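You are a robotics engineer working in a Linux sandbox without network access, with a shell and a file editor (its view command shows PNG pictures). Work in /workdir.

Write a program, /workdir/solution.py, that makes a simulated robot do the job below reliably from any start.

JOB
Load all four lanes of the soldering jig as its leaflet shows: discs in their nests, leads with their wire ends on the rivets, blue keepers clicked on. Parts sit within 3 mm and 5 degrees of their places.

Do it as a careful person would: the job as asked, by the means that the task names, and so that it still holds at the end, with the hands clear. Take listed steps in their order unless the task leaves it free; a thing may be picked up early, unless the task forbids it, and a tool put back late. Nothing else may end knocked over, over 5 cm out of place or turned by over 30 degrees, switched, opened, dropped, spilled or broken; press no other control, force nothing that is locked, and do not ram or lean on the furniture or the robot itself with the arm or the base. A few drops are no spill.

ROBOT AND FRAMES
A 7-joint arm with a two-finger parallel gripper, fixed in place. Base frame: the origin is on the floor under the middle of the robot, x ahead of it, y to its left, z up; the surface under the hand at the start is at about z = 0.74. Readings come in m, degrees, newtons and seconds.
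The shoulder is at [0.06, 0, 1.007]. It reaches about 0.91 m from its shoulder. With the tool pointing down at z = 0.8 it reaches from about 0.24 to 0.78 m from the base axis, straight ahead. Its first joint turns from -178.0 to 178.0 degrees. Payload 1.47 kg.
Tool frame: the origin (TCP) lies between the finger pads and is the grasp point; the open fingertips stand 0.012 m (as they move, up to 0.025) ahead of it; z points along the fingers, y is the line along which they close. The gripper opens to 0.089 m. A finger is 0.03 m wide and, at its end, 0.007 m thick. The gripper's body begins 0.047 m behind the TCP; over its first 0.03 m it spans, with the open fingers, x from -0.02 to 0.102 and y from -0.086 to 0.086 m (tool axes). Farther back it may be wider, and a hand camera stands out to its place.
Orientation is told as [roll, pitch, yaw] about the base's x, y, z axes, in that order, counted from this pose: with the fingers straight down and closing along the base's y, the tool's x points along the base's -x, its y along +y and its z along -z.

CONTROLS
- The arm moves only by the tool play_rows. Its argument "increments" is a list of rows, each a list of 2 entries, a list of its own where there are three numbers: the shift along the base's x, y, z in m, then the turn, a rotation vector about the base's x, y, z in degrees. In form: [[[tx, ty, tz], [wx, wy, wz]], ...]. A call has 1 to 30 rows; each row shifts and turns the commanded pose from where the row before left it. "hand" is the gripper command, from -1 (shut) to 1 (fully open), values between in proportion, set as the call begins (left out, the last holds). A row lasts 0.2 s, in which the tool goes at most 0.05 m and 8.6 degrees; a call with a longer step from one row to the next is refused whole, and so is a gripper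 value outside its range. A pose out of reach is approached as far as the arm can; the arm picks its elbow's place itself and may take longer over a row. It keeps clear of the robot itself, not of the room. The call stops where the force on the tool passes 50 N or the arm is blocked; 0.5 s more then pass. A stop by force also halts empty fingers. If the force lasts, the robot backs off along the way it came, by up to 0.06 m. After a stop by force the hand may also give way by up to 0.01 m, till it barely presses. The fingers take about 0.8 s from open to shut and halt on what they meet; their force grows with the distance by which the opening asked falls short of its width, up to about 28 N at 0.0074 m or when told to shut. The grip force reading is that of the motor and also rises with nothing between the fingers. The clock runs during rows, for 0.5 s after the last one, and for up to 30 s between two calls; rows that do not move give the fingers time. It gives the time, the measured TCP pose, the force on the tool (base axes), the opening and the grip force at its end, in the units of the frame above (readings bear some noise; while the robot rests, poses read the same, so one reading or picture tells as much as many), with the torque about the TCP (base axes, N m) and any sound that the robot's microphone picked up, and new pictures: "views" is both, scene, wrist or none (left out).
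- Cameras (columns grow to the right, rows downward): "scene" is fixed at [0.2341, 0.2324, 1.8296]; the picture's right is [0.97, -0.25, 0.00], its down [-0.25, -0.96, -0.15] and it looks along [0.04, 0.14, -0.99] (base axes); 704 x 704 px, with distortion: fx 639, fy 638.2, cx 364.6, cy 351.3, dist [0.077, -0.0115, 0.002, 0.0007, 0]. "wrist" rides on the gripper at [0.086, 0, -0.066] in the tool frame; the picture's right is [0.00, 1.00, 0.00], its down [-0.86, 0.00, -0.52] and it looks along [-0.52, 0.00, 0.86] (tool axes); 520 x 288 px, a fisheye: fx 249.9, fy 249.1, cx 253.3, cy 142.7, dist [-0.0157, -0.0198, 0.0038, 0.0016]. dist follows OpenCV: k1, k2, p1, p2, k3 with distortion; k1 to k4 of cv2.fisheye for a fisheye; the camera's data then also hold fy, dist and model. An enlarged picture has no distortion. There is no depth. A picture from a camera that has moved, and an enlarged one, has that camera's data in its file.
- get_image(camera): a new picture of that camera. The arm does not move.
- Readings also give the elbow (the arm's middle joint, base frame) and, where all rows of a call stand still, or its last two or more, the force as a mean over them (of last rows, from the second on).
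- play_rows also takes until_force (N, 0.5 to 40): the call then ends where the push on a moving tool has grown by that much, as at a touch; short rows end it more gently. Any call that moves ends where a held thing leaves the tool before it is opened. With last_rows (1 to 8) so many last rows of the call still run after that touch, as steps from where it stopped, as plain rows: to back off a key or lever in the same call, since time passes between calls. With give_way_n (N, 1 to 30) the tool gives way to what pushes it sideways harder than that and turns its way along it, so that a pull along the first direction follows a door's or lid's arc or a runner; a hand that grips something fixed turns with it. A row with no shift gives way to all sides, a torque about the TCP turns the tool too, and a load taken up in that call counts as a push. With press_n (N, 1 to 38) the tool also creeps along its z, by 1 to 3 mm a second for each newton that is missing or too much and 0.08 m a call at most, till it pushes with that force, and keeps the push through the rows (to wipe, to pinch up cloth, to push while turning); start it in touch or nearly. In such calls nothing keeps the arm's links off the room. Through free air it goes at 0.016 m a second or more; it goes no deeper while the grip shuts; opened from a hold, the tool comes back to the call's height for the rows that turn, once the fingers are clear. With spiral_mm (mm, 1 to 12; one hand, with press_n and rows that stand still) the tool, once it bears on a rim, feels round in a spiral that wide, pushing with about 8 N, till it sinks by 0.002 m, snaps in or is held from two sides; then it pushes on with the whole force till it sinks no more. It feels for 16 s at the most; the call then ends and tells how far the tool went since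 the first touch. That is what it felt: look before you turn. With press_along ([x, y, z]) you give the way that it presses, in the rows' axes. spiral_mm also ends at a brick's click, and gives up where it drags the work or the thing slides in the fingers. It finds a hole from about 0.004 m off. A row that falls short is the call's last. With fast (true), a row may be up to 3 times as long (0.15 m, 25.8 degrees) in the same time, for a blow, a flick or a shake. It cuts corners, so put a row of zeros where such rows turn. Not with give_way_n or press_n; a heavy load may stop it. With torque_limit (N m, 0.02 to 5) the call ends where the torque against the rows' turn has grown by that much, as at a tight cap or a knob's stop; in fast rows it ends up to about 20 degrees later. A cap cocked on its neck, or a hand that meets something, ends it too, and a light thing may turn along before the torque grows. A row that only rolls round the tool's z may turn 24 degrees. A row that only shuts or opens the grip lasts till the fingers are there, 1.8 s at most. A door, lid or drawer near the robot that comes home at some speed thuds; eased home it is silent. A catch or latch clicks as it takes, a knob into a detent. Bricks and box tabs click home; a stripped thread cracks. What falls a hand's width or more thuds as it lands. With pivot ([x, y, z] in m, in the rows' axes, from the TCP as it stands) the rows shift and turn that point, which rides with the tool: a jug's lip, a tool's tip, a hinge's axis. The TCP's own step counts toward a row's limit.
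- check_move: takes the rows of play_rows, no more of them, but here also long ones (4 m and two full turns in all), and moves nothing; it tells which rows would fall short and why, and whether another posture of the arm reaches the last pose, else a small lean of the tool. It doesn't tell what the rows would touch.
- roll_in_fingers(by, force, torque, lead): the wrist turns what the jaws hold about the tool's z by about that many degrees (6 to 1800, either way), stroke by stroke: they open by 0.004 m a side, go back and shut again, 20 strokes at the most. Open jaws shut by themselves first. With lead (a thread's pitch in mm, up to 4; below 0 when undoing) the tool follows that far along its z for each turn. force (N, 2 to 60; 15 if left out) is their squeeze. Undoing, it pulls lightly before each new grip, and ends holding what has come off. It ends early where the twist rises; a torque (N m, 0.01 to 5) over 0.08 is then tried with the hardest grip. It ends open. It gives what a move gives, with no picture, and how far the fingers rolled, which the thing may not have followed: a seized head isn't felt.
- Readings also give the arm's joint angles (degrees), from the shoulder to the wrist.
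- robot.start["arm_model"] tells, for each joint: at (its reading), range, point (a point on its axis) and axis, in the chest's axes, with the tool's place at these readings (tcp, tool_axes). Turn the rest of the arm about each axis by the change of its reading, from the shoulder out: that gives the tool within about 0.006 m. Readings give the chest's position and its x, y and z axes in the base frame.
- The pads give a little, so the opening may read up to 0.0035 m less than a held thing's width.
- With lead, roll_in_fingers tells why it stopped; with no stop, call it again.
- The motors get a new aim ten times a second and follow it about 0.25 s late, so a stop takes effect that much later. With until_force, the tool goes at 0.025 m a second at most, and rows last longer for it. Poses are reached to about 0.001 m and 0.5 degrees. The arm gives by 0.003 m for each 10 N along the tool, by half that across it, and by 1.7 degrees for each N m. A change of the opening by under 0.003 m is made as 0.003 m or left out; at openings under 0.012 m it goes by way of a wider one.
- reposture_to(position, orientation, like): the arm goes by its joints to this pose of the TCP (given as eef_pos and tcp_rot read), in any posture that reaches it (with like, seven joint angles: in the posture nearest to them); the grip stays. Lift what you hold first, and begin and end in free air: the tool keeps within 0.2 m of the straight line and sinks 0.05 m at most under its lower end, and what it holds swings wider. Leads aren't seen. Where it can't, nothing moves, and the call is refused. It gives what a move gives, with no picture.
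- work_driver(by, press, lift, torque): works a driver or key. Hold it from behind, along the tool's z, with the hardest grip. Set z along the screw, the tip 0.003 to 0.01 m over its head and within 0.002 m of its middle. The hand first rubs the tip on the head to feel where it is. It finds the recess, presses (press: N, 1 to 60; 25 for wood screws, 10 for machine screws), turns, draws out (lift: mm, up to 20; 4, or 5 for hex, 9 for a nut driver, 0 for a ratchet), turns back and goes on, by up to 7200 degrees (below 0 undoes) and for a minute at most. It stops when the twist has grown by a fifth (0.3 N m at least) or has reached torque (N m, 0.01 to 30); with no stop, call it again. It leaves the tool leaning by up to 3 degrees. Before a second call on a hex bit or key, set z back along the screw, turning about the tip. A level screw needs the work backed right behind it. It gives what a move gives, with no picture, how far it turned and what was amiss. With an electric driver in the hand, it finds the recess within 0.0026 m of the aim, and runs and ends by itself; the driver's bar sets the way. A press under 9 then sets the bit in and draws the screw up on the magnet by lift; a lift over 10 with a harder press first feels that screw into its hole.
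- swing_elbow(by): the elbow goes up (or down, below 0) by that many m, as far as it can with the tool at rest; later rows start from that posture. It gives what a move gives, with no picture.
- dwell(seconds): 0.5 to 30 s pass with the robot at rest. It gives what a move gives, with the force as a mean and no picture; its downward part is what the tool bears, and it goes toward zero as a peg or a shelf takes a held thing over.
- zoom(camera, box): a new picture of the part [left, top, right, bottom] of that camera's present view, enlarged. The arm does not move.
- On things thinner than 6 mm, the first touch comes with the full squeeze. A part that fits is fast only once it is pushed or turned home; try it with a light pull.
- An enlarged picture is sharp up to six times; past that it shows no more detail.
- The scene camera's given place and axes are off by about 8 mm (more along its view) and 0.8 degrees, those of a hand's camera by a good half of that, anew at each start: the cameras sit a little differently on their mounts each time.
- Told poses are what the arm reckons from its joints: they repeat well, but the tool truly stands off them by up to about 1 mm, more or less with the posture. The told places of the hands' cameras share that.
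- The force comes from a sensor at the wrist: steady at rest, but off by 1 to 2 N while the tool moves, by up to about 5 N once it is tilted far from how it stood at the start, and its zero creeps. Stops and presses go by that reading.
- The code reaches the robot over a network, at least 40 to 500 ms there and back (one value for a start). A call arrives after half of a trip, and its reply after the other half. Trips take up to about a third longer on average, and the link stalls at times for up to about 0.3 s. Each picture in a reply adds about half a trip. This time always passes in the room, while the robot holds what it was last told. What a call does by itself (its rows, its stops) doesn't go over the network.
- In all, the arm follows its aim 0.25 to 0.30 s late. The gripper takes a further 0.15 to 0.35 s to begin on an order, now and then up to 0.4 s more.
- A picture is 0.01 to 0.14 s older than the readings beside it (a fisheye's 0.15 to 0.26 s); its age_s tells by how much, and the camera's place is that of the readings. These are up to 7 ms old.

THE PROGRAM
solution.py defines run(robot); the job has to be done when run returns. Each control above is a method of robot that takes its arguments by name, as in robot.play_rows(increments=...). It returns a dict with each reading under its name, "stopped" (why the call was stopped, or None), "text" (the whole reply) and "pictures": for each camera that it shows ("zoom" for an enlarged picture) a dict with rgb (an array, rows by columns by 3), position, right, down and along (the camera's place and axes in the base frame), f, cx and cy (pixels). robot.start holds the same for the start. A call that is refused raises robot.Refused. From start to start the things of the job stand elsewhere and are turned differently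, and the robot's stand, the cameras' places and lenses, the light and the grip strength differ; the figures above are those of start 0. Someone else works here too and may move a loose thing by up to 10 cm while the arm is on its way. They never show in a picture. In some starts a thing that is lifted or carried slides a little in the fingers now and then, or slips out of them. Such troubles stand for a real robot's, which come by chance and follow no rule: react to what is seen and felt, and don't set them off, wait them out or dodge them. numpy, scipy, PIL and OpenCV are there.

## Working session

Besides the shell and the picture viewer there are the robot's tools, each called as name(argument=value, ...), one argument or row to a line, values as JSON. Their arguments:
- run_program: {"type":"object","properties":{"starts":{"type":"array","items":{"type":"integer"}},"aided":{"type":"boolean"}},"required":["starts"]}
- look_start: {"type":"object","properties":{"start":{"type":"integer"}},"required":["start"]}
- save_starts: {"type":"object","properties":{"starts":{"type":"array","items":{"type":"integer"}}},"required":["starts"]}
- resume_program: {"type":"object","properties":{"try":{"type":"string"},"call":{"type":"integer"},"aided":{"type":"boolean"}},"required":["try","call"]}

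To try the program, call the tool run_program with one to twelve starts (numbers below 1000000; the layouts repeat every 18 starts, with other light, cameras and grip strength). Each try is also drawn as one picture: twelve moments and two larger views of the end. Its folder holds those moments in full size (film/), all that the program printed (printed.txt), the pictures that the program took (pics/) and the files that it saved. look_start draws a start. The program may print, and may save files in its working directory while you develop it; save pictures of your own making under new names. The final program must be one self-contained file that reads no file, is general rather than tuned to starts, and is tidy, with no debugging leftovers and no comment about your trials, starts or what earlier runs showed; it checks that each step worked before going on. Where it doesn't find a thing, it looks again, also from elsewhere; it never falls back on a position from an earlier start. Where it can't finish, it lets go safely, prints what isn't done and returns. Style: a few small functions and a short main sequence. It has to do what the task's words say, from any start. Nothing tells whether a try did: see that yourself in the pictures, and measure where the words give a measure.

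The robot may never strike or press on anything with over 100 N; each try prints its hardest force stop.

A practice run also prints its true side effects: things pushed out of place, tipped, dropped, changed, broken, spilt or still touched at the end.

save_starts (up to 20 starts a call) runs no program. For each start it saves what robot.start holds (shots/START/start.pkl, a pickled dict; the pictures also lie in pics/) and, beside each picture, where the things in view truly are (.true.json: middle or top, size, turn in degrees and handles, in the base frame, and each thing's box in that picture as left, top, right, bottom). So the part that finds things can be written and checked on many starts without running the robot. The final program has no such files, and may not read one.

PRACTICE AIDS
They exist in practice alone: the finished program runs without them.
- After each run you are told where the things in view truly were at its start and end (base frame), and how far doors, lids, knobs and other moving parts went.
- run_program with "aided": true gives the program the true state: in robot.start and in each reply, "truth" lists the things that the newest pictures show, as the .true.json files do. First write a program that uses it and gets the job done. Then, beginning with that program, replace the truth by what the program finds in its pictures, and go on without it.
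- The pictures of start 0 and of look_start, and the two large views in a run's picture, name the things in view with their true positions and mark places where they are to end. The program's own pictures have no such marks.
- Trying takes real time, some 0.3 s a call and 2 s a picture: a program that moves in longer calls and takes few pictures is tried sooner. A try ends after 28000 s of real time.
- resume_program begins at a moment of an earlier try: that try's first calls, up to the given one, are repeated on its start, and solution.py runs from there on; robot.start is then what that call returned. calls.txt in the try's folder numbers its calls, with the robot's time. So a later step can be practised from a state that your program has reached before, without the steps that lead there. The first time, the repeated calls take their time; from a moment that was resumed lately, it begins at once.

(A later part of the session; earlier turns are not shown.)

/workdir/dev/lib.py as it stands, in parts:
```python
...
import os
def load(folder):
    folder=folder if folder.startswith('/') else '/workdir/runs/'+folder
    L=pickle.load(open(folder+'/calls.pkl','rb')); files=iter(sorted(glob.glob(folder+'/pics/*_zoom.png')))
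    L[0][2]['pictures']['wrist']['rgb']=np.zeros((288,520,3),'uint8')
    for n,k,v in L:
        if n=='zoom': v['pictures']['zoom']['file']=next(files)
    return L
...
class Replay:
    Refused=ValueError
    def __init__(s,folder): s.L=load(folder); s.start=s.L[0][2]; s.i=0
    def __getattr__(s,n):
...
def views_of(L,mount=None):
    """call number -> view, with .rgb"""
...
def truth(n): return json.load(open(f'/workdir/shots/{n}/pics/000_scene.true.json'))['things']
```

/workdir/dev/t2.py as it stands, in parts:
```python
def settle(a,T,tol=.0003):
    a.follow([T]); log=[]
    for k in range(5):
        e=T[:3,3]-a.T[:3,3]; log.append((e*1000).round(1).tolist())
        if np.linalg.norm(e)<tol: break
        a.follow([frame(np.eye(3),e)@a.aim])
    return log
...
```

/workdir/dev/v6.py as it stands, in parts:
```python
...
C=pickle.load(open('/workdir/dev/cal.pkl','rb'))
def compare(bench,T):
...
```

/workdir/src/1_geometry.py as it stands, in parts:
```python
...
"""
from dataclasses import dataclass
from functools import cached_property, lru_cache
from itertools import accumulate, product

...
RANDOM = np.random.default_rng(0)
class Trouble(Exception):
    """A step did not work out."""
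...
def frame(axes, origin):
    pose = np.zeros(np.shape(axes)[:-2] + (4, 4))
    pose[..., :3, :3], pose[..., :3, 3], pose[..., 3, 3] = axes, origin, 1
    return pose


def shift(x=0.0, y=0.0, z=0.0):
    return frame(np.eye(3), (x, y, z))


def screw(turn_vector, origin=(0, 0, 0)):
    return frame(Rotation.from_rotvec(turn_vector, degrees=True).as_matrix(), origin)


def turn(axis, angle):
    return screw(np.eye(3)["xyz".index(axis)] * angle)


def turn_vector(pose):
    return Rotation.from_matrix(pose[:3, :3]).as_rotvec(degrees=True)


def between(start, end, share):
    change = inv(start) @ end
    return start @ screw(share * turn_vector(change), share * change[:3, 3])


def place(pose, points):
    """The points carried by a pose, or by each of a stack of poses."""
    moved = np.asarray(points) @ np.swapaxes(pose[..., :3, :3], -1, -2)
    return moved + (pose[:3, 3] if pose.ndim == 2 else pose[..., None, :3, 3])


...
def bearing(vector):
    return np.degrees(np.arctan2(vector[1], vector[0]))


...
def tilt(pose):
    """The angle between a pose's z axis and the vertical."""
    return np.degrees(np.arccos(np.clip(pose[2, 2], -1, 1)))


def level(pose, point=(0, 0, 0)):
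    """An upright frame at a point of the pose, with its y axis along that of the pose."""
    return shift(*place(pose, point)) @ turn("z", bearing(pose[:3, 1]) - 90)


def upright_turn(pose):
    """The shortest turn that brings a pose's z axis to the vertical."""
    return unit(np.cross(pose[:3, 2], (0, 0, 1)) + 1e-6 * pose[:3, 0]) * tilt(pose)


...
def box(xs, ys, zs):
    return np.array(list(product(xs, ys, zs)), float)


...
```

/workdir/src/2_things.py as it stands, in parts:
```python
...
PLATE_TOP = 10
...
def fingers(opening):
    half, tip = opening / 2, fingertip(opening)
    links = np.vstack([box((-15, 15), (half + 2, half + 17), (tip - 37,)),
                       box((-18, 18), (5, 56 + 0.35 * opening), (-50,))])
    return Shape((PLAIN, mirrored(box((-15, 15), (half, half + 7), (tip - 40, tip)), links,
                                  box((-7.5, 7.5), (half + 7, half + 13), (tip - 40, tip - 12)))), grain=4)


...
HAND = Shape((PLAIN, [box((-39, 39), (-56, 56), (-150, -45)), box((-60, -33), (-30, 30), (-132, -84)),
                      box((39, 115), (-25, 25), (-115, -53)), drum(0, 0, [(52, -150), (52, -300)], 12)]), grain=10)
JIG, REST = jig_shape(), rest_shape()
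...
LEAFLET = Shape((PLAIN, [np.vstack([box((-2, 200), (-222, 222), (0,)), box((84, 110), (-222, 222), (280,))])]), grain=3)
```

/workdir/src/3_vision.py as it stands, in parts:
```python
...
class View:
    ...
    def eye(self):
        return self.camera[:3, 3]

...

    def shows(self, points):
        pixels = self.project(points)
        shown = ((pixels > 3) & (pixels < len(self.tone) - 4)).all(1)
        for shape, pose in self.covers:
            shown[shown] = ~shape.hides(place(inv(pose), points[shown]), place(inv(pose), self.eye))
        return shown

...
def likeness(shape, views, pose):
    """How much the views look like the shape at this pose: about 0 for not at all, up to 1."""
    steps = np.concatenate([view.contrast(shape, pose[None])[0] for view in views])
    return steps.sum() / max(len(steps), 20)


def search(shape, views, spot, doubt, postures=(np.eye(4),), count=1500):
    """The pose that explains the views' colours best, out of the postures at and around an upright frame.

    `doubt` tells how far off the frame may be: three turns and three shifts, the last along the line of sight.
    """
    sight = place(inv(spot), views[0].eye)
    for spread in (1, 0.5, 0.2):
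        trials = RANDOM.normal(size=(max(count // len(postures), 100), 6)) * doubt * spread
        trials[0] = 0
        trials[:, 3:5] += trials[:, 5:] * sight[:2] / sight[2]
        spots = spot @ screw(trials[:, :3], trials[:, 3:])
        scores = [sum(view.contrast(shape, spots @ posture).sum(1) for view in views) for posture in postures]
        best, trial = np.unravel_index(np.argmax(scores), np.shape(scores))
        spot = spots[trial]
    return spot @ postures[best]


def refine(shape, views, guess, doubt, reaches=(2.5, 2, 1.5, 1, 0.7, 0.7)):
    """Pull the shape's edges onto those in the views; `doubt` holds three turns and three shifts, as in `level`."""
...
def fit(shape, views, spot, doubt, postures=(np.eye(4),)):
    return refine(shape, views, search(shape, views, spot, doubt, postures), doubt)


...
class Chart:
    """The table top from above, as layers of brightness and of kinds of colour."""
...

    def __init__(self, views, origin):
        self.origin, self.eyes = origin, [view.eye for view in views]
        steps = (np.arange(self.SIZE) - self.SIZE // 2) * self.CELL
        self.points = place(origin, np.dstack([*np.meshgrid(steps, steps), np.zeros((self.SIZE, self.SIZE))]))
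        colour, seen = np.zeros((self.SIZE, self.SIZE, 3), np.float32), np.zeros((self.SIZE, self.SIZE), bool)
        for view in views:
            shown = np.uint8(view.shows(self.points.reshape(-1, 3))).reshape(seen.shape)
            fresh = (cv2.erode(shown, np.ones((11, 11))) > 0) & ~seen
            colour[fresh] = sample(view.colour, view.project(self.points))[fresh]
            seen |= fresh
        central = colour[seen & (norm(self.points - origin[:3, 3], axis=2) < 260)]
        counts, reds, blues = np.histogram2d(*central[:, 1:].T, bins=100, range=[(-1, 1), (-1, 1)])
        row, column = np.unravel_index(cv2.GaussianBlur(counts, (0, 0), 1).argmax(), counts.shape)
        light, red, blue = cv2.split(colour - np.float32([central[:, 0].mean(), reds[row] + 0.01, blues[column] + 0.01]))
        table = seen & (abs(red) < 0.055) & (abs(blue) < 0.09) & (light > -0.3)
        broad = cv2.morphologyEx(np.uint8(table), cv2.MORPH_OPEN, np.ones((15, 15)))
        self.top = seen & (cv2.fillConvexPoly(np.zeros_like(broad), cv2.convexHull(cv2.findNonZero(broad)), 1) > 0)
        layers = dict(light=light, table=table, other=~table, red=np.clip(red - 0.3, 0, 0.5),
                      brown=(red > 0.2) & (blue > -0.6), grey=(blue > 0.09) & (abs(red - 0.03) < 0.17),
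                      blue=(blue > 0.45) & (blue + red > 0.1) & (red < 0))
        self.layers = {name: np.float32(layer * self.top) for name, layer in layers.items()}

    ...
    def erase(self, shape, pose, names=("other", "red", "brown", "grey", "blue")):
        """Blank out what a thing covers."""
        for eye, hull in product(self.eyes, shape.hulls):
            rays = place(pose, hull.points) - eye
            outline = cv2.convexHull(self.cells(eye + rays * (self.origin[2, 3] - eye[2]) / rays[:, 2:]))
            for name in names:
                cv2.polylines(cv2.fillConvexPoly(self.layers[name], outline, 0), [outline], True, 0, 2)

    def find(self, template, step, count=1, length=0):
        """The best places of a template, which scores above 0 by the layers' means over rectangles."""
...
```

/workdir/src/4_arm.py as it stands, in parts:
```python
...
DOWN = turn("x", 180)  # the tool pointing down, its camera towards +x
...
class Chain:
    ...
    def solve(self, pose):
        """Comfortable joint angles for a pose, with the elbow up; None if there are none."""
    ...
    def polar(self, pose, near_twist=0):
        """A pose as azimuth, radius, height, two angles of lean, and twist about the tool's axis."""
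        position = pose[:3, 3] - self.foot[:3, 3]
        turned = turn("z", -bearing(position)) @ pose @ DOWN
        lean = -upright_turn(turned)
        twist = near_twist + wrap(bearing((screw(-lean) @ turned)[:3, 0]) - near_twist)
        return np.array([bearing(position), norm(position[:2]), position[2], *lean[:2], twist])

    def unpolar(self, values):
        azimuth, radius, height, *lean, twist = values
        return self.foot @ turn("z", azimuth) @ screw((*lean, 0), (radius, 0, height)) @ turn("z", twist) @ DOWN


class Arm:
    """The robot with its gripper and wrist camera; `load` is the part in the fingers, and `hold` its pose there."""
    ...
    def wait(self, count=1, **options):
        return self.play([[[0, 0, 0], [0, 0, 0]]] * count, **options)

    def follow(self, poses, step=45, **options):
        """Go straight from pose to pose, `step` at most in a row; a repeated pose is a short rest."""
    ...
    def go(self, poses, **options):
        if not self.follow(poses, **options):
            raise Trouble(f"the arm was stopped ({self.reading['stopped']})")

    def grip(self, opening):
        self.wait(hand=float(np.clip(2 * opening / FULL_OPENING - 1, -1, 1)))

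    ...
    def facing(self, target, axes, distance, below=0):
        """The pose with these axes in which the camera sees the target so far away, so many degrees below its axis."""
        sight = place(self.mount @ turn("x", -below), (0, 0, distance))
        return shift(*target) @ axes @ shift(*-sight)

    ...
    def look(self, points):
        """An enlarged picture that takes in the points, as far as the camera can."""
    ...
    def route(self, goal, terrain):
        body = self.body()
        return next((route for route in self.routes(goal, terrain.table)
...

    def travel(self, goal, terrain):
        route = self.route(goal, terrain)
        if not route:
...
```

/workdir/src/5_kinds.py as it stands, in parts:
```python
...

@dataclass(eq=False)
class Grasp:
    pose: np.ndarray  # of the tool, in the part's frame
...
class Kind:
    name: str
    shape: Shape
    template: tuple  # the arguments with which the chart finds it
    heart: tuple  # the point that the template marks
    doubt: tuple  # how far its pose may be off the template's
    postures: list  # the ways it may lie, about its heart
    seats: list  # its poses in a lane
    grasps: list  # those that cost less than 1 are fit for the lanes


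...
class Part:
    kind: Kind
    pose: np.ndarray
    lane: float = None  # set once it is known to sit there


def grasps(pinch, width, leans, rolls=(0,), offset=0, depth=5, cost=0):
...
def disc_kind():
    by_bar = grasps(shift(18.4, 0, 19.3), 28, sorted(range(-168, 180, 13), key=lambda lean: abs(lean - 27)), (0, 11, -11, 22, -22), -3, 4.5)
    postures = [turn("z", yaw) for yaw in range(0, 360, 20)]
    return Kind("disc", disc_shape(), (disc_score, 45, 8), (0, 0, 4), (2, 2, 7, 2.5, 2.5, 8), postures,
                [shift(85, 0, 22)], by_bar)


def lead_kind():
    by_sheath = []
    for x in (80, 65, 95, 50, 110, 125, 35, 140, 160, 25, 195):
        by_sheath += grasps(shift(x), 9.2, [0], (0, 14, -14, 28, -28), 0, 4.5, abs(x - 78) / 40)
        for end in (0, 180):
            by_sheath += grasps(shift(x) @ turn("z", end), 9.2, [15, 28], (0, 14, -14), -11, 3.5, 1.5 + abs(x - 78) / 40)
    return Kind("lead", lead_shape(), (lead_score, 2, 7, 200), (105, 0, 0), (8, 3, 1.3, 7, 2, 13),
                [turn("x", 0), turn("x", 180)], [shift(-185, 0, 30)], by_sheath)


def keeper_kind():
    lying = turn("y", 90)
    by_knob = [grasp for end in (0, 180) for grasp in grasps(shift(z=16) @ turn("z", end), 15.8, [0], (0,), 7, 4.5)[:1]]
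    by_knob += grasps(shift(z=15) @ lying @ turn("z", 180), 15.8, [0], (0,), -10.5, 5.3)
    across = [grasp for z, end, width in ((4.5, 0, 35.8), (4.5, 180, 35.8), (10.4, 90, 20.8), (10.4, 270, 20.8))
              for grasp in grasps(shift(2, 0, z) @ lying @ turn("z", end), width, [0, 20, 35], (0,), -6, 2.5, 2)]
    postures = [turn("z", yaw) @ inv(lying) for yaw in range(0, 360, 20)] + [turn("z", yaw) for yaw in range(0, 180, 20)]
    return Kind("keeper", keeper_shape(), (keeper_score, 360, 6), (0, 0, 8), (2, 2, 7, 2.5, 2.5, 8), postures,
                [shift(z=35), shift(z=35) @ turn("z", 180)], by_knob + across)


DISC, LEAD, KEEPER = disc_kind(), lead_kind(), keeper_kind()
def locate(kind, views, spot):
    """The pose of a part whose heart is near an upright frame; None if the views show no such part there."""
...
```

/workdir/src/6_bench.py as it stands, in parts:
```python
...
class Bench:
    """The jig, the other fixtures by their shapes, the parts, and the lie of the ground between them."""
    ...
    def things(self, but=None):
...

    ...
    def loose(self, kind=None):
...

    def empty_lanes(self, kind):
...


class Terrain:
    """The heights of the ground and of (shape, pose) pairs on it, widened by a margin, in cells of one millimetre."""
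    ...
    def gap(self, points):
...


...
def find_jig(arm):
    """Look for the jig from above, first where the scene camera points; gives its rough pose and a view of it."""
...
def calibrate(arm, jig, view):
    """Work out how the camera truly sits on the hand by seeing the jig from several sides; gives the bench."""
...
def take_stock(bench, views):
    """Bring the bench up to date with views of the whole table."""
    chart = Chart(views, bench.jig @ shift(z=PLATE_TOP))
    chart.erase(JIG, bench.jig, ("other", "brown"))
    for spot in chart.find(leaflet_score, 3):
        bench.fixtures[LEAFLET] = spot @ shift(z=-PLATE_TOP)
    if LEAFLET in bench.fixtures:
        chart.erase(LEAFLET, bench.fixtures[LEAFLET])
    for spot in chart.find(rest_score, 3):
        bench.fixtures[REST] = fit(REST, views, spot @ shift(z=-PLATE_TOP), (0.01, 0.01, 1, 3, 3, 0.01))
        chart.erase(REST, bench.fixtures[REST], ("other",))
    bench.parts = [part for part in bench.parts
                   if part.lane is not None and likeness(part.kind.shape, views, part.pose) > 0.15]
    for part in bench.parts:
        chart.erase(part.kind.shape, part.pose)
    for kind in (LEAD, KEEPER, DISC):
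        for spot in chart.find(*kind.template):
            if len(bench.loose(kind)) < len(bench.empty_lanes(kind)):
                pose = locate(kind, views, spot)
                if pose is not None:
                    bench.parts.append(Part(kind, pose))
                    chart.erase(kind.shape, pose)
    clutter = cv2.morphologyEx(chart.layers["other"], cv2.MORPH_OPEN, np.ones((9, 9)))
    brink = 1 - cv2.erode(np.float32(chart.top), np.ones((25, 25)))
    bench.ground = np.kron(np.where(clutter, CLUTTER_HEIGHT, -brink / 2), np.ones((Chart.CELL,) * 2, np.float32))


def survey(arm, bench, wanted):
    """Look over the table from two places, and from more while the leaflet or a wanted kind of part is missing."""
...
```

View /workdir/dev/a.png

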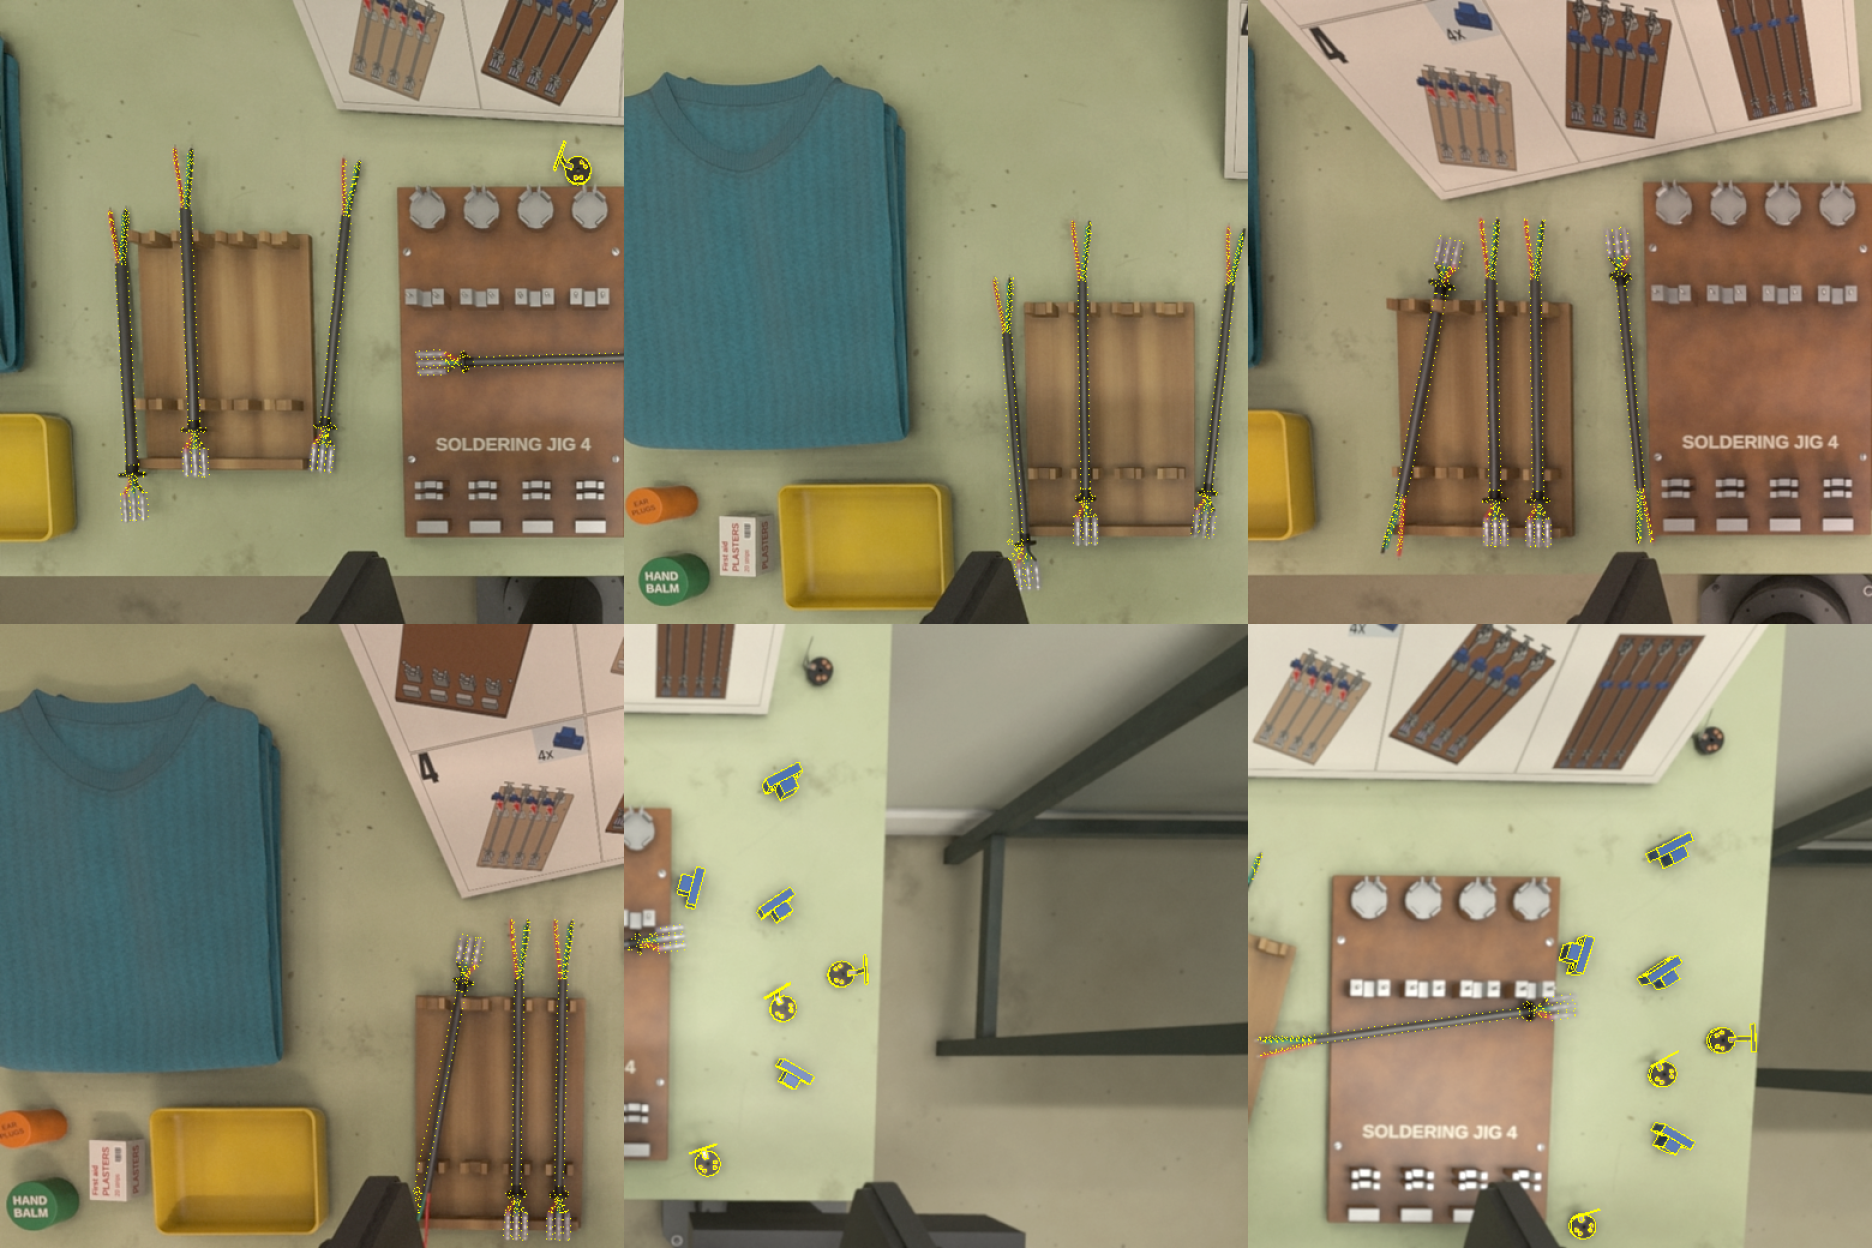

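```bash
cd /workdir; python3 - <<'E'
s=open('src/3_vision.py').read()
s=s.replace('''        trials[:, 3:5] += trials[:, 5:] * sight[:2] / sight[2]
''','''        trials[:, 2:5] += np.c_[-trials[:, 1] * sight[1], trials[:, 5:] * sight[:2]] / sight[2]
''')
s=s.replace("def search(shape, views, spot, doubt, postures=(np.eye(4),), count=1500):","def search(shape, views, spot, doubt, postures):")
s=s.replace("max(count // len(postures), 100)","max(2000 // len(postures), 100)")
s=s.replace("three turns and three shifts, the last along the line of sight.","three turns and three shifts; what rises or sinks does so along\n    the first view's line of sight.")
s=s.replace('''        self.top = seen & (cv2.fillConvexPoly(np.zeros_like(broad), cv2.convexHull(cv2.findNonZero(broad)), 1) > 0)
''','''        _, patches, sizes, _ = cv2.connectedComponentsWithStats(broad)
        broad *= sizes[patches, cv2.CC_STAT_AREA] > 1500
        self.top = seen & (cv2.fillConvexPoly(broad, cv2.convexHull(cv2.findNonZero(broad)), 1) > 0)
''')
open('src/3_vision.py','w').write(s)
s=open('src/5_kinds.py').read()
s=s.replace("(8, 3, 1.3, 7, 2, 13)","(8, 4, 0.8, 7, 2, 12)")
open('src/5_kinds.py','w').write(s)
s=open('src/6_bench.py').read()
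a=s.index("    chart = Chart(views, bench.jig @ shift(z=PLATE_TOP))\n    chart.erase(JIG"); b=s.index("    for spot in chart.find(rest_score")
s=s[:a]+'''    origin = bench.jig @ shift(z=PLATE_TOP)
    for spot in Chart(views, origin).find(leaflet_score, 3):
        bench.fixtures[LEAFLET] = spot @ shift(z=-PLATE_TOP)
    chart = Chart(views, origin, [(LEAFLET, bench.fixtures[LEAFLET])] if LEAFLET in bench.fixtures else [])
    chart.erase(JIG, bench.jig, ("other", "brown"))
'''+s[b:]
open('src/6_bench.py','w').write(s)
s=open('src/3_vision.py').read()
s=s.replace("def __init__(self, views, origin):","def __init__(self, views, origin, covers=()):")
s=s.replace("view.shows(self.points.reshape(-1, 3))","view.shows(self.points.reshape(-1, 3), covers)")
s=s.replace('''    def shows(self, points):''','''    def shows(self, points, covers=()):''').replace("for shape, pose in self.covers:","for shape, pose in (*self.covers, *covers):")
open('src/3_vision.py','w').write(s)
E
cat > src/7_plan.py <<'E'
# ---------------------------------------------------------------- choosing the next move

# How far the fingers open beyond a part's width, and how far they keep from other things: roomy, or else tight.
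FITS = ((14, 4), (7, 1))


@dataclass
class Move:
    """A part to be taken to a lane, or else to a better place, where it will then settle."""
    part: Part
    grasp: Grasp
    opening: float
    goal: np.ndarray
    settled: np.ndarray
    lane: float = None


@lru_cache(maxsize=None)
def hand_cloud(width, opening):
    return np.vstack([HAND.cloud, fingers(round(width)).cloud, fingers(round(opening)).cloud])


class Planner:
    """Finds moves for one part, with a given play of the fingers and margin to other things."""

    def __init__(self, arm, bench, part, play, margin):
        self.chain, self.bench, self.part, self.play = arm.chain, bench, part, play
        self.terrain = bench.terrain(margin, but=part)
        self.others = Terrain(bench.jig, 0 * bench.ground, [(other.kind.shape, other.pose)
                                                            for other in bench.loose() if other is not part], 1)

    def allows(self, pose, grasp):
        """Whether the hand can come down on the part at this pose, and shut and open there."""
        tool = pose @ grasp.pose
        return (tool[2, 2] < -0.4 and abs(self.chain.polar(tool)[3]) < 35
                and self.terrain.gap(place(tool, hand_cloud(grasp.width, grasp.width + self.play))) > 0.7
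                and all(self.chain.solve(shift(z=rise) @ tool) is not None for rise in (0, 70)))

    def uncovered(self, pose):
        """Whether no loose part lies on the part at this pose, or in its place."""
        points = place(pose, self.part.kind.shape.cloud)
        under = self.others.under(points)
        return not ((under > 0) & (under > points[:, 2] - self.terrain.table + 9)).any()

    def grasps(self, dearest=np.inf):
        ranked = sorted(self.part.kind.grasps, key=lambda grasp: grasp.cost + self.part.mishaps[grasp])
        return (grasp for grasp in ranked if grasp.cost < dearest and self.allows(self.part.pose, grasp))

    def to_lane(self):
        part, jig = self.part, self.bench.jig
        lanes = sorted(self.bench.empty_lanes(part.kind), key=lambda y: -abs(y - (inv(jig) @ part.pose)[1, 3]))
        seats = [(lane, jig @ shift(y=lane) @ seat) for lane, seat in product(lanes, part.kind.seats)]
        seats = [(lane, seat) for lane, seat in seats if self.uncovered(seat)]
        for grasp in self.grasps(FIT_FOR_LANES) if seats else ():
            for lane, seat in sorted(seats, key=lambda item: abs(self.chain.polar(item[1] @ grasp.pose)[5]) > 90):
                if self.allows(seat, grasp):
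                    return Move(part, grasp, grasp.width + self.play, seat, seat, lane)

    def free_places(self, axes):
        """Poses with these axes, seen from the arm's foot, in which the part touches free ground; the best first."""
        cloud = self.part.kind.shape.cloud
        for spot in self.spots:
            pose = spot @ axes @ shift(*np.negative(self.part.kind.heart))
            points = place(pose, cloud[::len(cloud) // 150])
            under = self.floor.under(points)
            if under.min() >= 0 and under.max() < PLATE_TOP + 1 and (np.ptp(under) < 1 or self.part.kind is LEAD):
                yield shift(z=self.floor.table + under.max() - place(pose, cloud)[:, 2].min()) @ pose

    @cached_property
    def floor(self):
        return self.bench.terrain(14, but=self.part)

    @cached_property
    def spots(self):
        spots = [self.chain.unpolar([azimuth, radius, 0, 0, 0, 0]) @ DOWN
                 for azimuth, radius in product(range(-165, 166, 3), range(400, 680, 25))]
        points = np.array(spots)[:, :3, 3]
        costs = (norm(points[:, :2] - self.part.pose[:2, 3], axis=1) / 2 + RANDOM.uniform(0, 30, len(spots))
                 + abs(norm(points - self.chain.foot[:3, 3], axis=1) - 540))
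        under = self.floor.under(points)
        return [spots[k] for k in costs.argsort() if 0 <= under[k] < PLATE_TOP + 1]

    def aside(self, grasps):
        """A move to a free place where the part is easy to take again, upright if that can be managed."""
        part = self.part
        righting = screw(upright_turn(part.pose))
        slant = frame(inv(righting @ part.pose)[:3, :3] @ part.pose[:3, :3], 0)
        slants = [(np.eye(4), np.eye(4))] if tilt(slant) < 45 else [
            (between(np.eye(4), slant, TIPPING / tilt(slant)), np.eye(4)), (slant, slant)]
        handy = [grasp for grasp in part.kind.grasps if grasp.cost < 1]
        for (released, settled), grasp in product(slants, grasps):
            def awkwardness(heading):
                *_, sideways, inward, twist = self.chain.polar(self.spots[0] @ heading @ released @ grasp.pose)
                return abs(sideways) + max(inward, 0) + abs(twist) / 20

            for heading in sorted((turn("z", angle) for angle in range(0, 360, 20)), key=awkwardness)[:12]:
                for goal in islice(self.free_places(heading @ released), 25):
                    after = goal @ inv(released) @ settled
                    if self.allows(goal, grasp) and any(self.allows(after, again) for again in handy):
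                        return Move(part, grasp, grasp.width + self.play, goal, after)


def plan(arm, bench, kind, parts):
    """The next move towards filling the lanes with this kind: straight there, or else by way of a better place."""
    planners = [Planner(arm, bench, part, *sizes) for sizes, part in product(FITS, parts)]
    planners = [planner for planner in planners if planner.uncovered(planner.part.pose)]
    seats = [bench.jig @ shift(y=lane) @ kind.seats[0] for lane in bench.empty_lanes(kind)]

    def urgency(planner):
        blocking = Terrain(bench.jig, 0 * bench.ground, [(planner.part.kind.shape, planner.part.pose)], 12)
        in_the_way = any(blocking.under(place(seat, kind.shape.corners)).any() for seat in seats)
        return in_the_way, planner.part.kind is kind

    for planner in planners:
        if planner.part.kind is kind and (move := planner.to_lane()):
            return move
    for planner in sorted(planners, key=urgency, reverse=True):
        if move := planner.aside(list(islice(planner.grasps(), 6))):
            return move
    raise Trouble(f"no {kind.name} can be taken to a lane")


E
cat > src/8_main.py <<'E'
# ---------------------------------------------------------------- handling the parts

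def seat_error(kind, pose, seat):
    """How far a pose is off a seat, in millimetres and degrees."""
    return (norm(place(pose, kind.shape.middle) - place(seat, kind.shape.middle)), norm(turn_vector(inv(seat) @ pose)))


def jig_as_seen(bench, views):
    return refine(JIG, views, bench.jig, (0.1, 0.1, 0.2, 1, 1, 0.4), (2, 1.5, 1, 0.7))


def examine(arm, bench, part, tool):
    """Measure a part closely from two places, with the hand turned about as it is to hold it; gives the views."""
    target, terrain, views = place(part.pose, part.kind.focus), bench.terrain(), []
    overhead = turn("z", bearing(target - arm.chain.foot[:3, 3])) @ turn("y", -31) @ DOWN
    for axes, distance, side in product((frame(tool[:3, :3], 0), overhead), (175, 240), (0, 65, -65)):
        pose = arm.facing(target, axes, distance, -5) @ shift(y=side)
        if len(views) < 2 and arm.route(pose, terrain):
            arm.travel(pose, terrain)
            views.append(arm.look(np.vstack([place(part.pose, part.kind.shape.corners) + side
                                             for side in box(*[(-12, 12)] * 3)])))
            views[-1].covers += bench.things(but=part)
    pose = locate(part.kind, views, level(part.pose, part.kind.heart)) if len(views) == 2 else None
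    if pose is None:
        raise Trouble(f"the {part.kind.name} is not where it was")
    part.pose = pose
    return views


def pick(arm, bench, move):
    part, tool = move.part, move.part.pose @ move.grasp.pose
    arm.grip(move.opening)
    arm.travel(shift(z=22) @ tool, bench.terrain(1, but=part))
    if not arm.follow([tool], step=5, until_force=4) and arm.pose[2, 3] > tool[2, 3] + 1.5:
        raise Trouble(f"the fingers met something on their way to the {part.kind.name}")
    arm.grip(0)
    arm.load, arm.hold = part, inv(arm.pose) @ part.pose
    arm.hold[1, 3] -= (arm.hold @ move.grasp.pose)[1, 3]
    if abs(arm.opening - move.grasp.width) > 2:
        arm.load = None
        arm.grip(move.opening)
        raise Trouble(f"the fingers did not shut squarely on the {part.kind.name}")
    arm.go([shift(z=20) @ arm.aim], step=10)


def measure_hold(arm, bench, goal):
    """See how the part sits in the fingers; gives the view."""
    kind, guess = arm.load.kind, arm.pose @ arm.hold
    if arm.opening < 5:
        raise Trouble(f"the {kind.name} slipped out of the fingers")
    view = arm.look(np.vstack([place(pose, kind.shape.corners) + side
                               for pose in (guess, goal) for side in box(*[(-10, 10)] * 3)]))
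    guess = view.tool @ arm.hold
    spot = level(guess, kind.focus)
    pose = fit(kind.shape, [view], spot, kind.slide, [inv(spot) @ guess])
    if likeness(kind.shape, [view], pose) < 0.25:
        raise Trouble(f"the {kind.name} has turned in the fingers")
    if norm(place(pose, kind.focus) - spot[:3, 3]) < 2.5 and norm(turn_vector(inv(guess) @ pose)) < 4:
        pose = refine(kind.shape, [view], pose, kind.slide) if False else pose
    arm.hold = inv(view.tool) @ pose
    view.covers += [(kind.shape, pose), *bench.things(but=arm.load)]
    return view


def click_on(arm, tool):
    """Feel for the pins, then press the keeper home."""
    if arm.pose[2, 3] > tool[2, 3] + 4:
        arm.wait(5, press_n=12, spiral_mm=4)
    if arm.pose[2, 3] > tool[2, 3] + 4:
        raise Trouble("the keeper did not go onto its pins")
    arm.heard = ""
    arm.wait(8, press_n=32)
    arm.aim = arm.pose


def put(arm, bench, move):
    part, goal = move.part, move.goal
    terrain = bench.terrain(1, but=part)
    arm.travel(shift(z=20) @ goal @ inv(arm.hold), terrain)
    view = measure_hold(arm, bench, goal)
    if move.lane is not None:
        goal = jig_as_seen(bench, [view]) @ inv(bench.jig) @ goal
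    tool = goal @ inv(arm.hold)
    if terrain.gap(place(tool, hand_cloud(move.grasp.width, move.opening))) < -1 or arm.chain.solve(tool) is None:
        raise Trouble(f"the {part.kind.name} has slid too far in the fingers")
    arm.go([shift(z=17) @ tool] * 2, step=5)
    arm.follow([shift(z=-1) @ tool], step=4, until_force=3)
    if part.kind is KEEPER and move.lane is not None:
        click_on(arm, tool)
    arm.grip(move.opening)
    arm.load, part.pose = None, move.settled
    arm.go([shift(z=25) @ arm.aim], step=12)


def check(arm, bench, move):
    """Make sure that the part sits in its lane."""
    part, kind = move.part, move.part.kind
    views = examine(arm, bench, part, move.goal @ move.grasp.pose)
    for view in views:
        view.covers.append((kind.shape, part.pose))
    lane = jig_as_seen(bench, views) @ shift(y=move.lane)
    off, askew = min((seat_error(kind, part.pose, lane @ seat) for seat in kind.seats), key=lambda error: error[1])
    if off > 2.2 or askew > 4:
        raise Trouble(f"the {kind.name} is {off:.1f} mm and {askew:.1f} degrees off its place")
    if kind is KEEPER and not arm.heard.endswith(("snap", "click")):
        raise Trouble("the keeper did not click")
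    part.pose, part.lane = move.goal, move.lane


def advance(arm, bench, kind):
    """Make one move towards filling the lanes with this kind of part."""
    move = plan(arm, bench, kind, bench.loose())
    examine(arm, bench, move.part, move.part.pose @ move.grasp.pose)
    move = plan(arm, bench, kind, [move.part])
    move.part.mishaps[move.grasp] += 0.7
    pick(arm, bench, move)
    put(arm, bench, move)
    if move.lane is not None:
        check(arm, bench, move)


def let_go(arm, bench):
    """Set down what the fingers still hold, and rise."""
    if arm.load and arm.opening > 5:
        grasp = Grasp(inv(arm.hold), arm.opening, 0)
        arm.load.pose = arm.pose @ arm.hold
        move = Planner(arm, bench, arm.load, *FITS[0]).aside([grasp])
        if move:
            arm.travel(shift(z=25) @ move.goal @ grasp.pose, bench.terrain(1, but=arm.load))
        arm.follow([shift(z=-80) @ arm.aim], step=5, until_force=3)
        arm.grip(arm.opening + 14)
    arm.load = None
    arm.follow([shift(z=40) @ arm.aim], step=15)


def load(arm, bench, kind, wanted):
    """Fill the four lanes with one kind of part."""
    for _ in range(24):
        try:
            if bench.empty_lanes(kind):
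                advance(arm, bench, kind)
            if not bench.empty_lanes(kind):
                survey(arm, bench, wanted)
                if not bench.empty_lanes(kind):
                    return
        except Trouble as trouble:
            print(f"Trying again: {trouble}.")
            let_go(arm, bench)
            survey(arm, bench, [kind])
    raise Trouble(f"the {kind.name}s could not all be loaded")


def run(robot):
    arm = Arm(robot)
    bench = calibrate(arm, *find_jig(arm))
    survey(arm, bench, [DISC, LEAD])
    load(arm, bench, DISC, [LEAD])
    load(arm, bench, LEAD, [KEEPER])
    load(arm, bench, KEEPER, [])
E
python3 - <<'E'
s=open('/workdir/src/8_main.py').read()
a=s.index("    if norm(place(pose, kind.focus) - spot"); b=s.index("    arm.hold = inv(view.tool) @ pose")
s=s[:a]+s[b:]
open('/workdir/src/8_main.py','w').write(s)
s=open('/workdir/src/1_geometry.py').read()
s=s.replace("from dataclasses import dataclass\n","from collections import Counter\nfrom dataclasses import dataclass, field\n").replace("accumulate, product","accumulate, islice, product")
open('/workdir/src/1_geometry.py','w').write(s)
s=open('/workdir/src/5_kinds.py').read()
s=s.replace('''    postures: list  #''','''    focus: tuple  # the point to look at from close by
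    slide: tuple  # how far it may have slid in the fingers
    postures: list  #''')
s=s.replace("    grasps: list  # those that cost less than 1 are fit for the lanes\n","    grasps: list\n")
s=s.replace("    lane: float = None  # set once it is known to sit there\n","    lane: float = None  # set once it is known to sit there\n    mishaps: Counter = field(default_factory=Counter)\n")
s=s.replace("(2, 2, 7, 2.5, 2.5, 8), postures,\n                [shift(85","(2, 2, 7, 2.5, 2.5, 8), (6, 0, 8), (2, 4, 1, 1.5, 0.7, 1.5), postures,\n                [shift(85")
s=s.replace("(8, 4, 0.8, 7, 2, 12),\n","(8, 4, 0.8, 7, 2, 12), (40, 0, 0), (5, 1, 0.4, 2, 0.5, 0.7),\n")
s=s.replace("(2, 2, 7, 2.5, 2.5, 8), postures,\n                [shift(z=35)","(2, 2, 7, 2.5, 2.5, 8), (0, 0, 8), (1, 3, 1, 1.5, 0.7, 1.5), postures,\n                [shift(z=35)")
s=s.replace("@dataclass(eq=False)\nclass Grasp:","FIT_FOR_LANES = 2.1  # dearer grasps serve only to move a part aside\nTIPPING = 28  # let go at this tilt, a part falls upright\n\n\n@dataclass(eq=False)\nclass Grasp:")
s=s.replace("-6, 2.5, 2)]","-6, 2.5, 2.2)]")
open('/workdir/src/5_kinds.py','w').write(s)
E
cat > dev/p1.py <<'E'
exec(open('/workdir/dev/v6.py').read().split("if __name__")[0])
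def desc(m,a,b):
    t=m.part.pose@m.grasp.pose; g=m.goal@m.grasp.pose
    return '%s c%.1f o%d lane %s pick %s put %s q7 %d %d'%(m.part.kind.name,m.grasp.cost,m.opening-m.grasp.width,m.lane,a.chain.polar(t).round().astype(int)[[1,3,4,5]],a.chain.polar(g).round().astype(int)[[1,3,4,5]],a.chain.solve(t)[6],a.chain.solve(g)[6])
def dry(a,b,verbose=True):
    for kind in (DISC,LEAD,KEEPER):
        for i in range(14):
            if not b.empty_lanes(kind) or not b.loose(kind): break
            t=time.time()
            try: m=plan(a,b,kind,b.loose())
            except Trouble as e: print('   FAIL',e); break
            if verbose or m.grasp.cost>.5 or (m.lane is None and kind is not KEEPER) or m.opening-m.grasp.width<10 or time.time()-t>3: print('   %.1fs'%(time.time()-t),desc(m,a,b))
            m.part.pose,m.part.lane=m.settled,m.lane
if __name__=='__main__':
  for n in map(int,sys.argv[1:]):
    m,j=C[n]; a,V=views_of(load(f'011_start{n}'),m); V=list(V.values())[4:8]; b=Bench(j,a.chain.foot); t=time.time()
    for pair in (V[:2],V[2:]):
        seen=refine(JIG,pair,j,(0.15, 0.15, 0.3, 2, 2, 1))
        for v in pair: v.camera=j@inv(seen)@v.camera
    take_stock(b,V); print(n,'%.1fs'%(time.time()-t),compare(b,truth(n))); dry(a,b,n==0)
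E
sed -i 's/^def load(folder)/def load_run(folder)/; s/s.L=load(folder)/s.L=load_run(folder)/' dev/lib.py; sed -i 's/load(f/load_run(f/' dev/v[3-7]*.py dev/p1.py; python3 dev/p1.py 0 1 2 3 4 5 6 9
```

```text
< truncated: earlier output is in /tmp/bash_jobs.1000/47b10b60e95e/stdout >
9s keeper c0.0 o14 lane None pick [518   0   0   0] put [518   0   0   0] q7 0 0
   1.0s keeper c0.0 o14 lane None pick [518   0   0   0] put [543   0   0   0] q7 0 0
   1.0s keeper c0.0 o14 lane None pick [543   0   0   0] put [543   0   0   0] q7 0 0
   0.9s keeper c0.0 o14 lane None pick [543   0   0   0] put [543   0   0   0] q7 0 0
   0.8s keeper c0.0 o14 lane None pick [543   0   0   0] put [543   0   0   0] q7 0 0
   0.8s keeper c0.0 o14 lane None pick [543   0   0   0] put [543   0   0   0] q7 0 0
   0.8s keeper c0.0 o14 lane None pick [543   0   0   0] put [543   0   0   0] q7 0 0
   0.8s keeper c0.0 o14 lane None pick [543   0   0   0] put [543   0   0   0] q7 0 0
4 15.3s d 1,1,-1/1/2 | d 1,1,0/0/4 | d 1,1,0/2/3 | d 1,1,1/0/2 | k 1,0,0/0/89 | k 1,0,0/1/91 | k 1,1,0/0/91 | k 1,1,0/1/91 | l 1,0,0/0/3 | l 1,0,1/0/3 | l 1,1,-1/0/7 | l 1,1,0/0/7
   0.7s disc c0.7 o14 lane 26 pick [255   6   9 163] put [565  -1 -14  -3] q7 -168 4
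   1.0s lead c0.1 o14 lane None pick [521   6  -4 -37] put [475   0   0   0] q7 27 0
   0.8s lead c0.1 o14 lane None pick [475   0   0   0] put [450   0   0   0] q7 0 0
   0.8s lead c0.1 o14 lane None pick [450   0   0   0] put [475   0   0   0] q7 0 0
   0.9s lead c0.1 o14 lane None pick [475   0   0   0] put [475   0   0   0] q7 0 0
   0.9s lead c0.1 o14 lane None pick [475   0   0   0] put [475   0   0   0] q7 0 0
   1.1s lead c0.1 o14 lane None pick [475   0   0   0] put [475   0   0   0] q7 0 0
   1.2s lead c0.1 o14 lane None pick [475   0   0   0] put [475   0   0   0] q7 0 0
   0.8s lead c0.1 o14 lane None pick [475   0   0   0] put [475   0   0   0] q7 0 0
   0.7s lead c0.1 o14 lane None pick [475   0   0   0] put [475   0   0   0] q7 0 0
   0.9s lead c0.1 o14 lane None pick [475   0   0   0] put [475   0   0   0] q7 0 0
   0.8s lead c0.1 o14 lane None pick [475   0   0   0] put [475   0   0   0] q7 0 0
   0.4s lead c1.1 o14 lane 78 pick [404   2  -3 -91] put [324   0   0 -15] q7 84 14
   0.3s lead c0.8 o14 lane 26 pick [485   3   0 -29] put [389   0   0  -5] q7 23 4
   1.2s keeper c2.2 o14 lane None pick [ 393    0    2 -144] put [534  -1  -2  -1] q7 144 1
5 15.8s d -1,0,2/-2/2 | d -1,1,1/2/4 | d 0,1,1/-2/1 | d 0,2,1/-1/1 | k 0,0,0/0/88 | k 0,0,0/1/94 | k 0,0,1/-1/89 | k 1,1,1/0/89 | l -1,1,-1/0/3 | l 0,0,-1/0/7 | l 0,0,0/0/7 | l 0,1,0/0/6
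   1.0s disc c0.7 o14 lane 26 pick [279  -9 -16 -28] put [639  -8 -11 -37] q7 74 47
   2.8s lead c2.8 o14 lane None pick [731   2 -10 -75] put [ 400   -3  -14 -104] q7 73 121
   1.5s lead c0.1 o14 lane None pick [ 405    0    0 -103] put [627   0   0  21] q7 103 -20
   1.2s lead c0.1 o14 lane None pick [627   0   0  21] put [627   0   0  21] q7 -20 -20
   0.9s lead c0.1 o14 lane None pick [627   0   0  21] put [627   0   0  21] q7 -20 -20
   1.0s lead c0.1 o14 lane None pick [627   0   0  21] put [627   0   0  21] q7 -20 -20
   1.1s lead c0.1 o14 lane None pick [627   0   0  21] put [627   0   0  21] q7 -20 -20
   0.9s lead c0.1 o14 lane None pick [627   0   0  21] put [627   0   0  21] q7 -20 -20
   1.0s lead c0.1 o14 lane None pick [627   0   0  21] put [627   0   0  21] q7 -20 -20
   0.9s lead c0.1 o14 lane None pick [627   0   0  21] put [627   0   0  21] q7 -20 -20
   1.2s lead c0.1 o14 lane None pick [627   0   0  21] put [627   0   0  21] q7 -20 -20
   1.0s lead c0.1 o14 lane None pick [627   0   0  21] put [627   0   0  21] q7 -20 -20
   0.5s lead c1.6 o14 lane -26 pick [698 -17   1 -73] put [453 -11 -10 -46] q7 83 74
   0.5s lead c0.1 o7 lane 78 pick [518  -6  -4  55] put [531   0   0 -55] q7 -44 54
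   18.1s keeper c2.2 o14 lane None pick [ 495   -1   -2 -130] put [535   2   1   2] q7 131 -5
   13.7s keeper c0.0 o14 lane None pick [ 508    2    1 -178] put [541   0 -62   1] q7 168 0
   16.6s keeper c0.0 o14 lane None pick [ 553    0    0 -180] put [543   0   0   0] q7 168 0
   16.2s keeper c0.0 o14 lane None pick [543   0   0   0] put [543   0   0   0] q7 0 0
   13.1s keeper c0.0 o14 lane None pick [543   0   0   0] put [518   0   0   0] q7 0 0
Still running in the background as job /tmp/bash_jobs.1000/47b10b60e95e (pid 2933).
```

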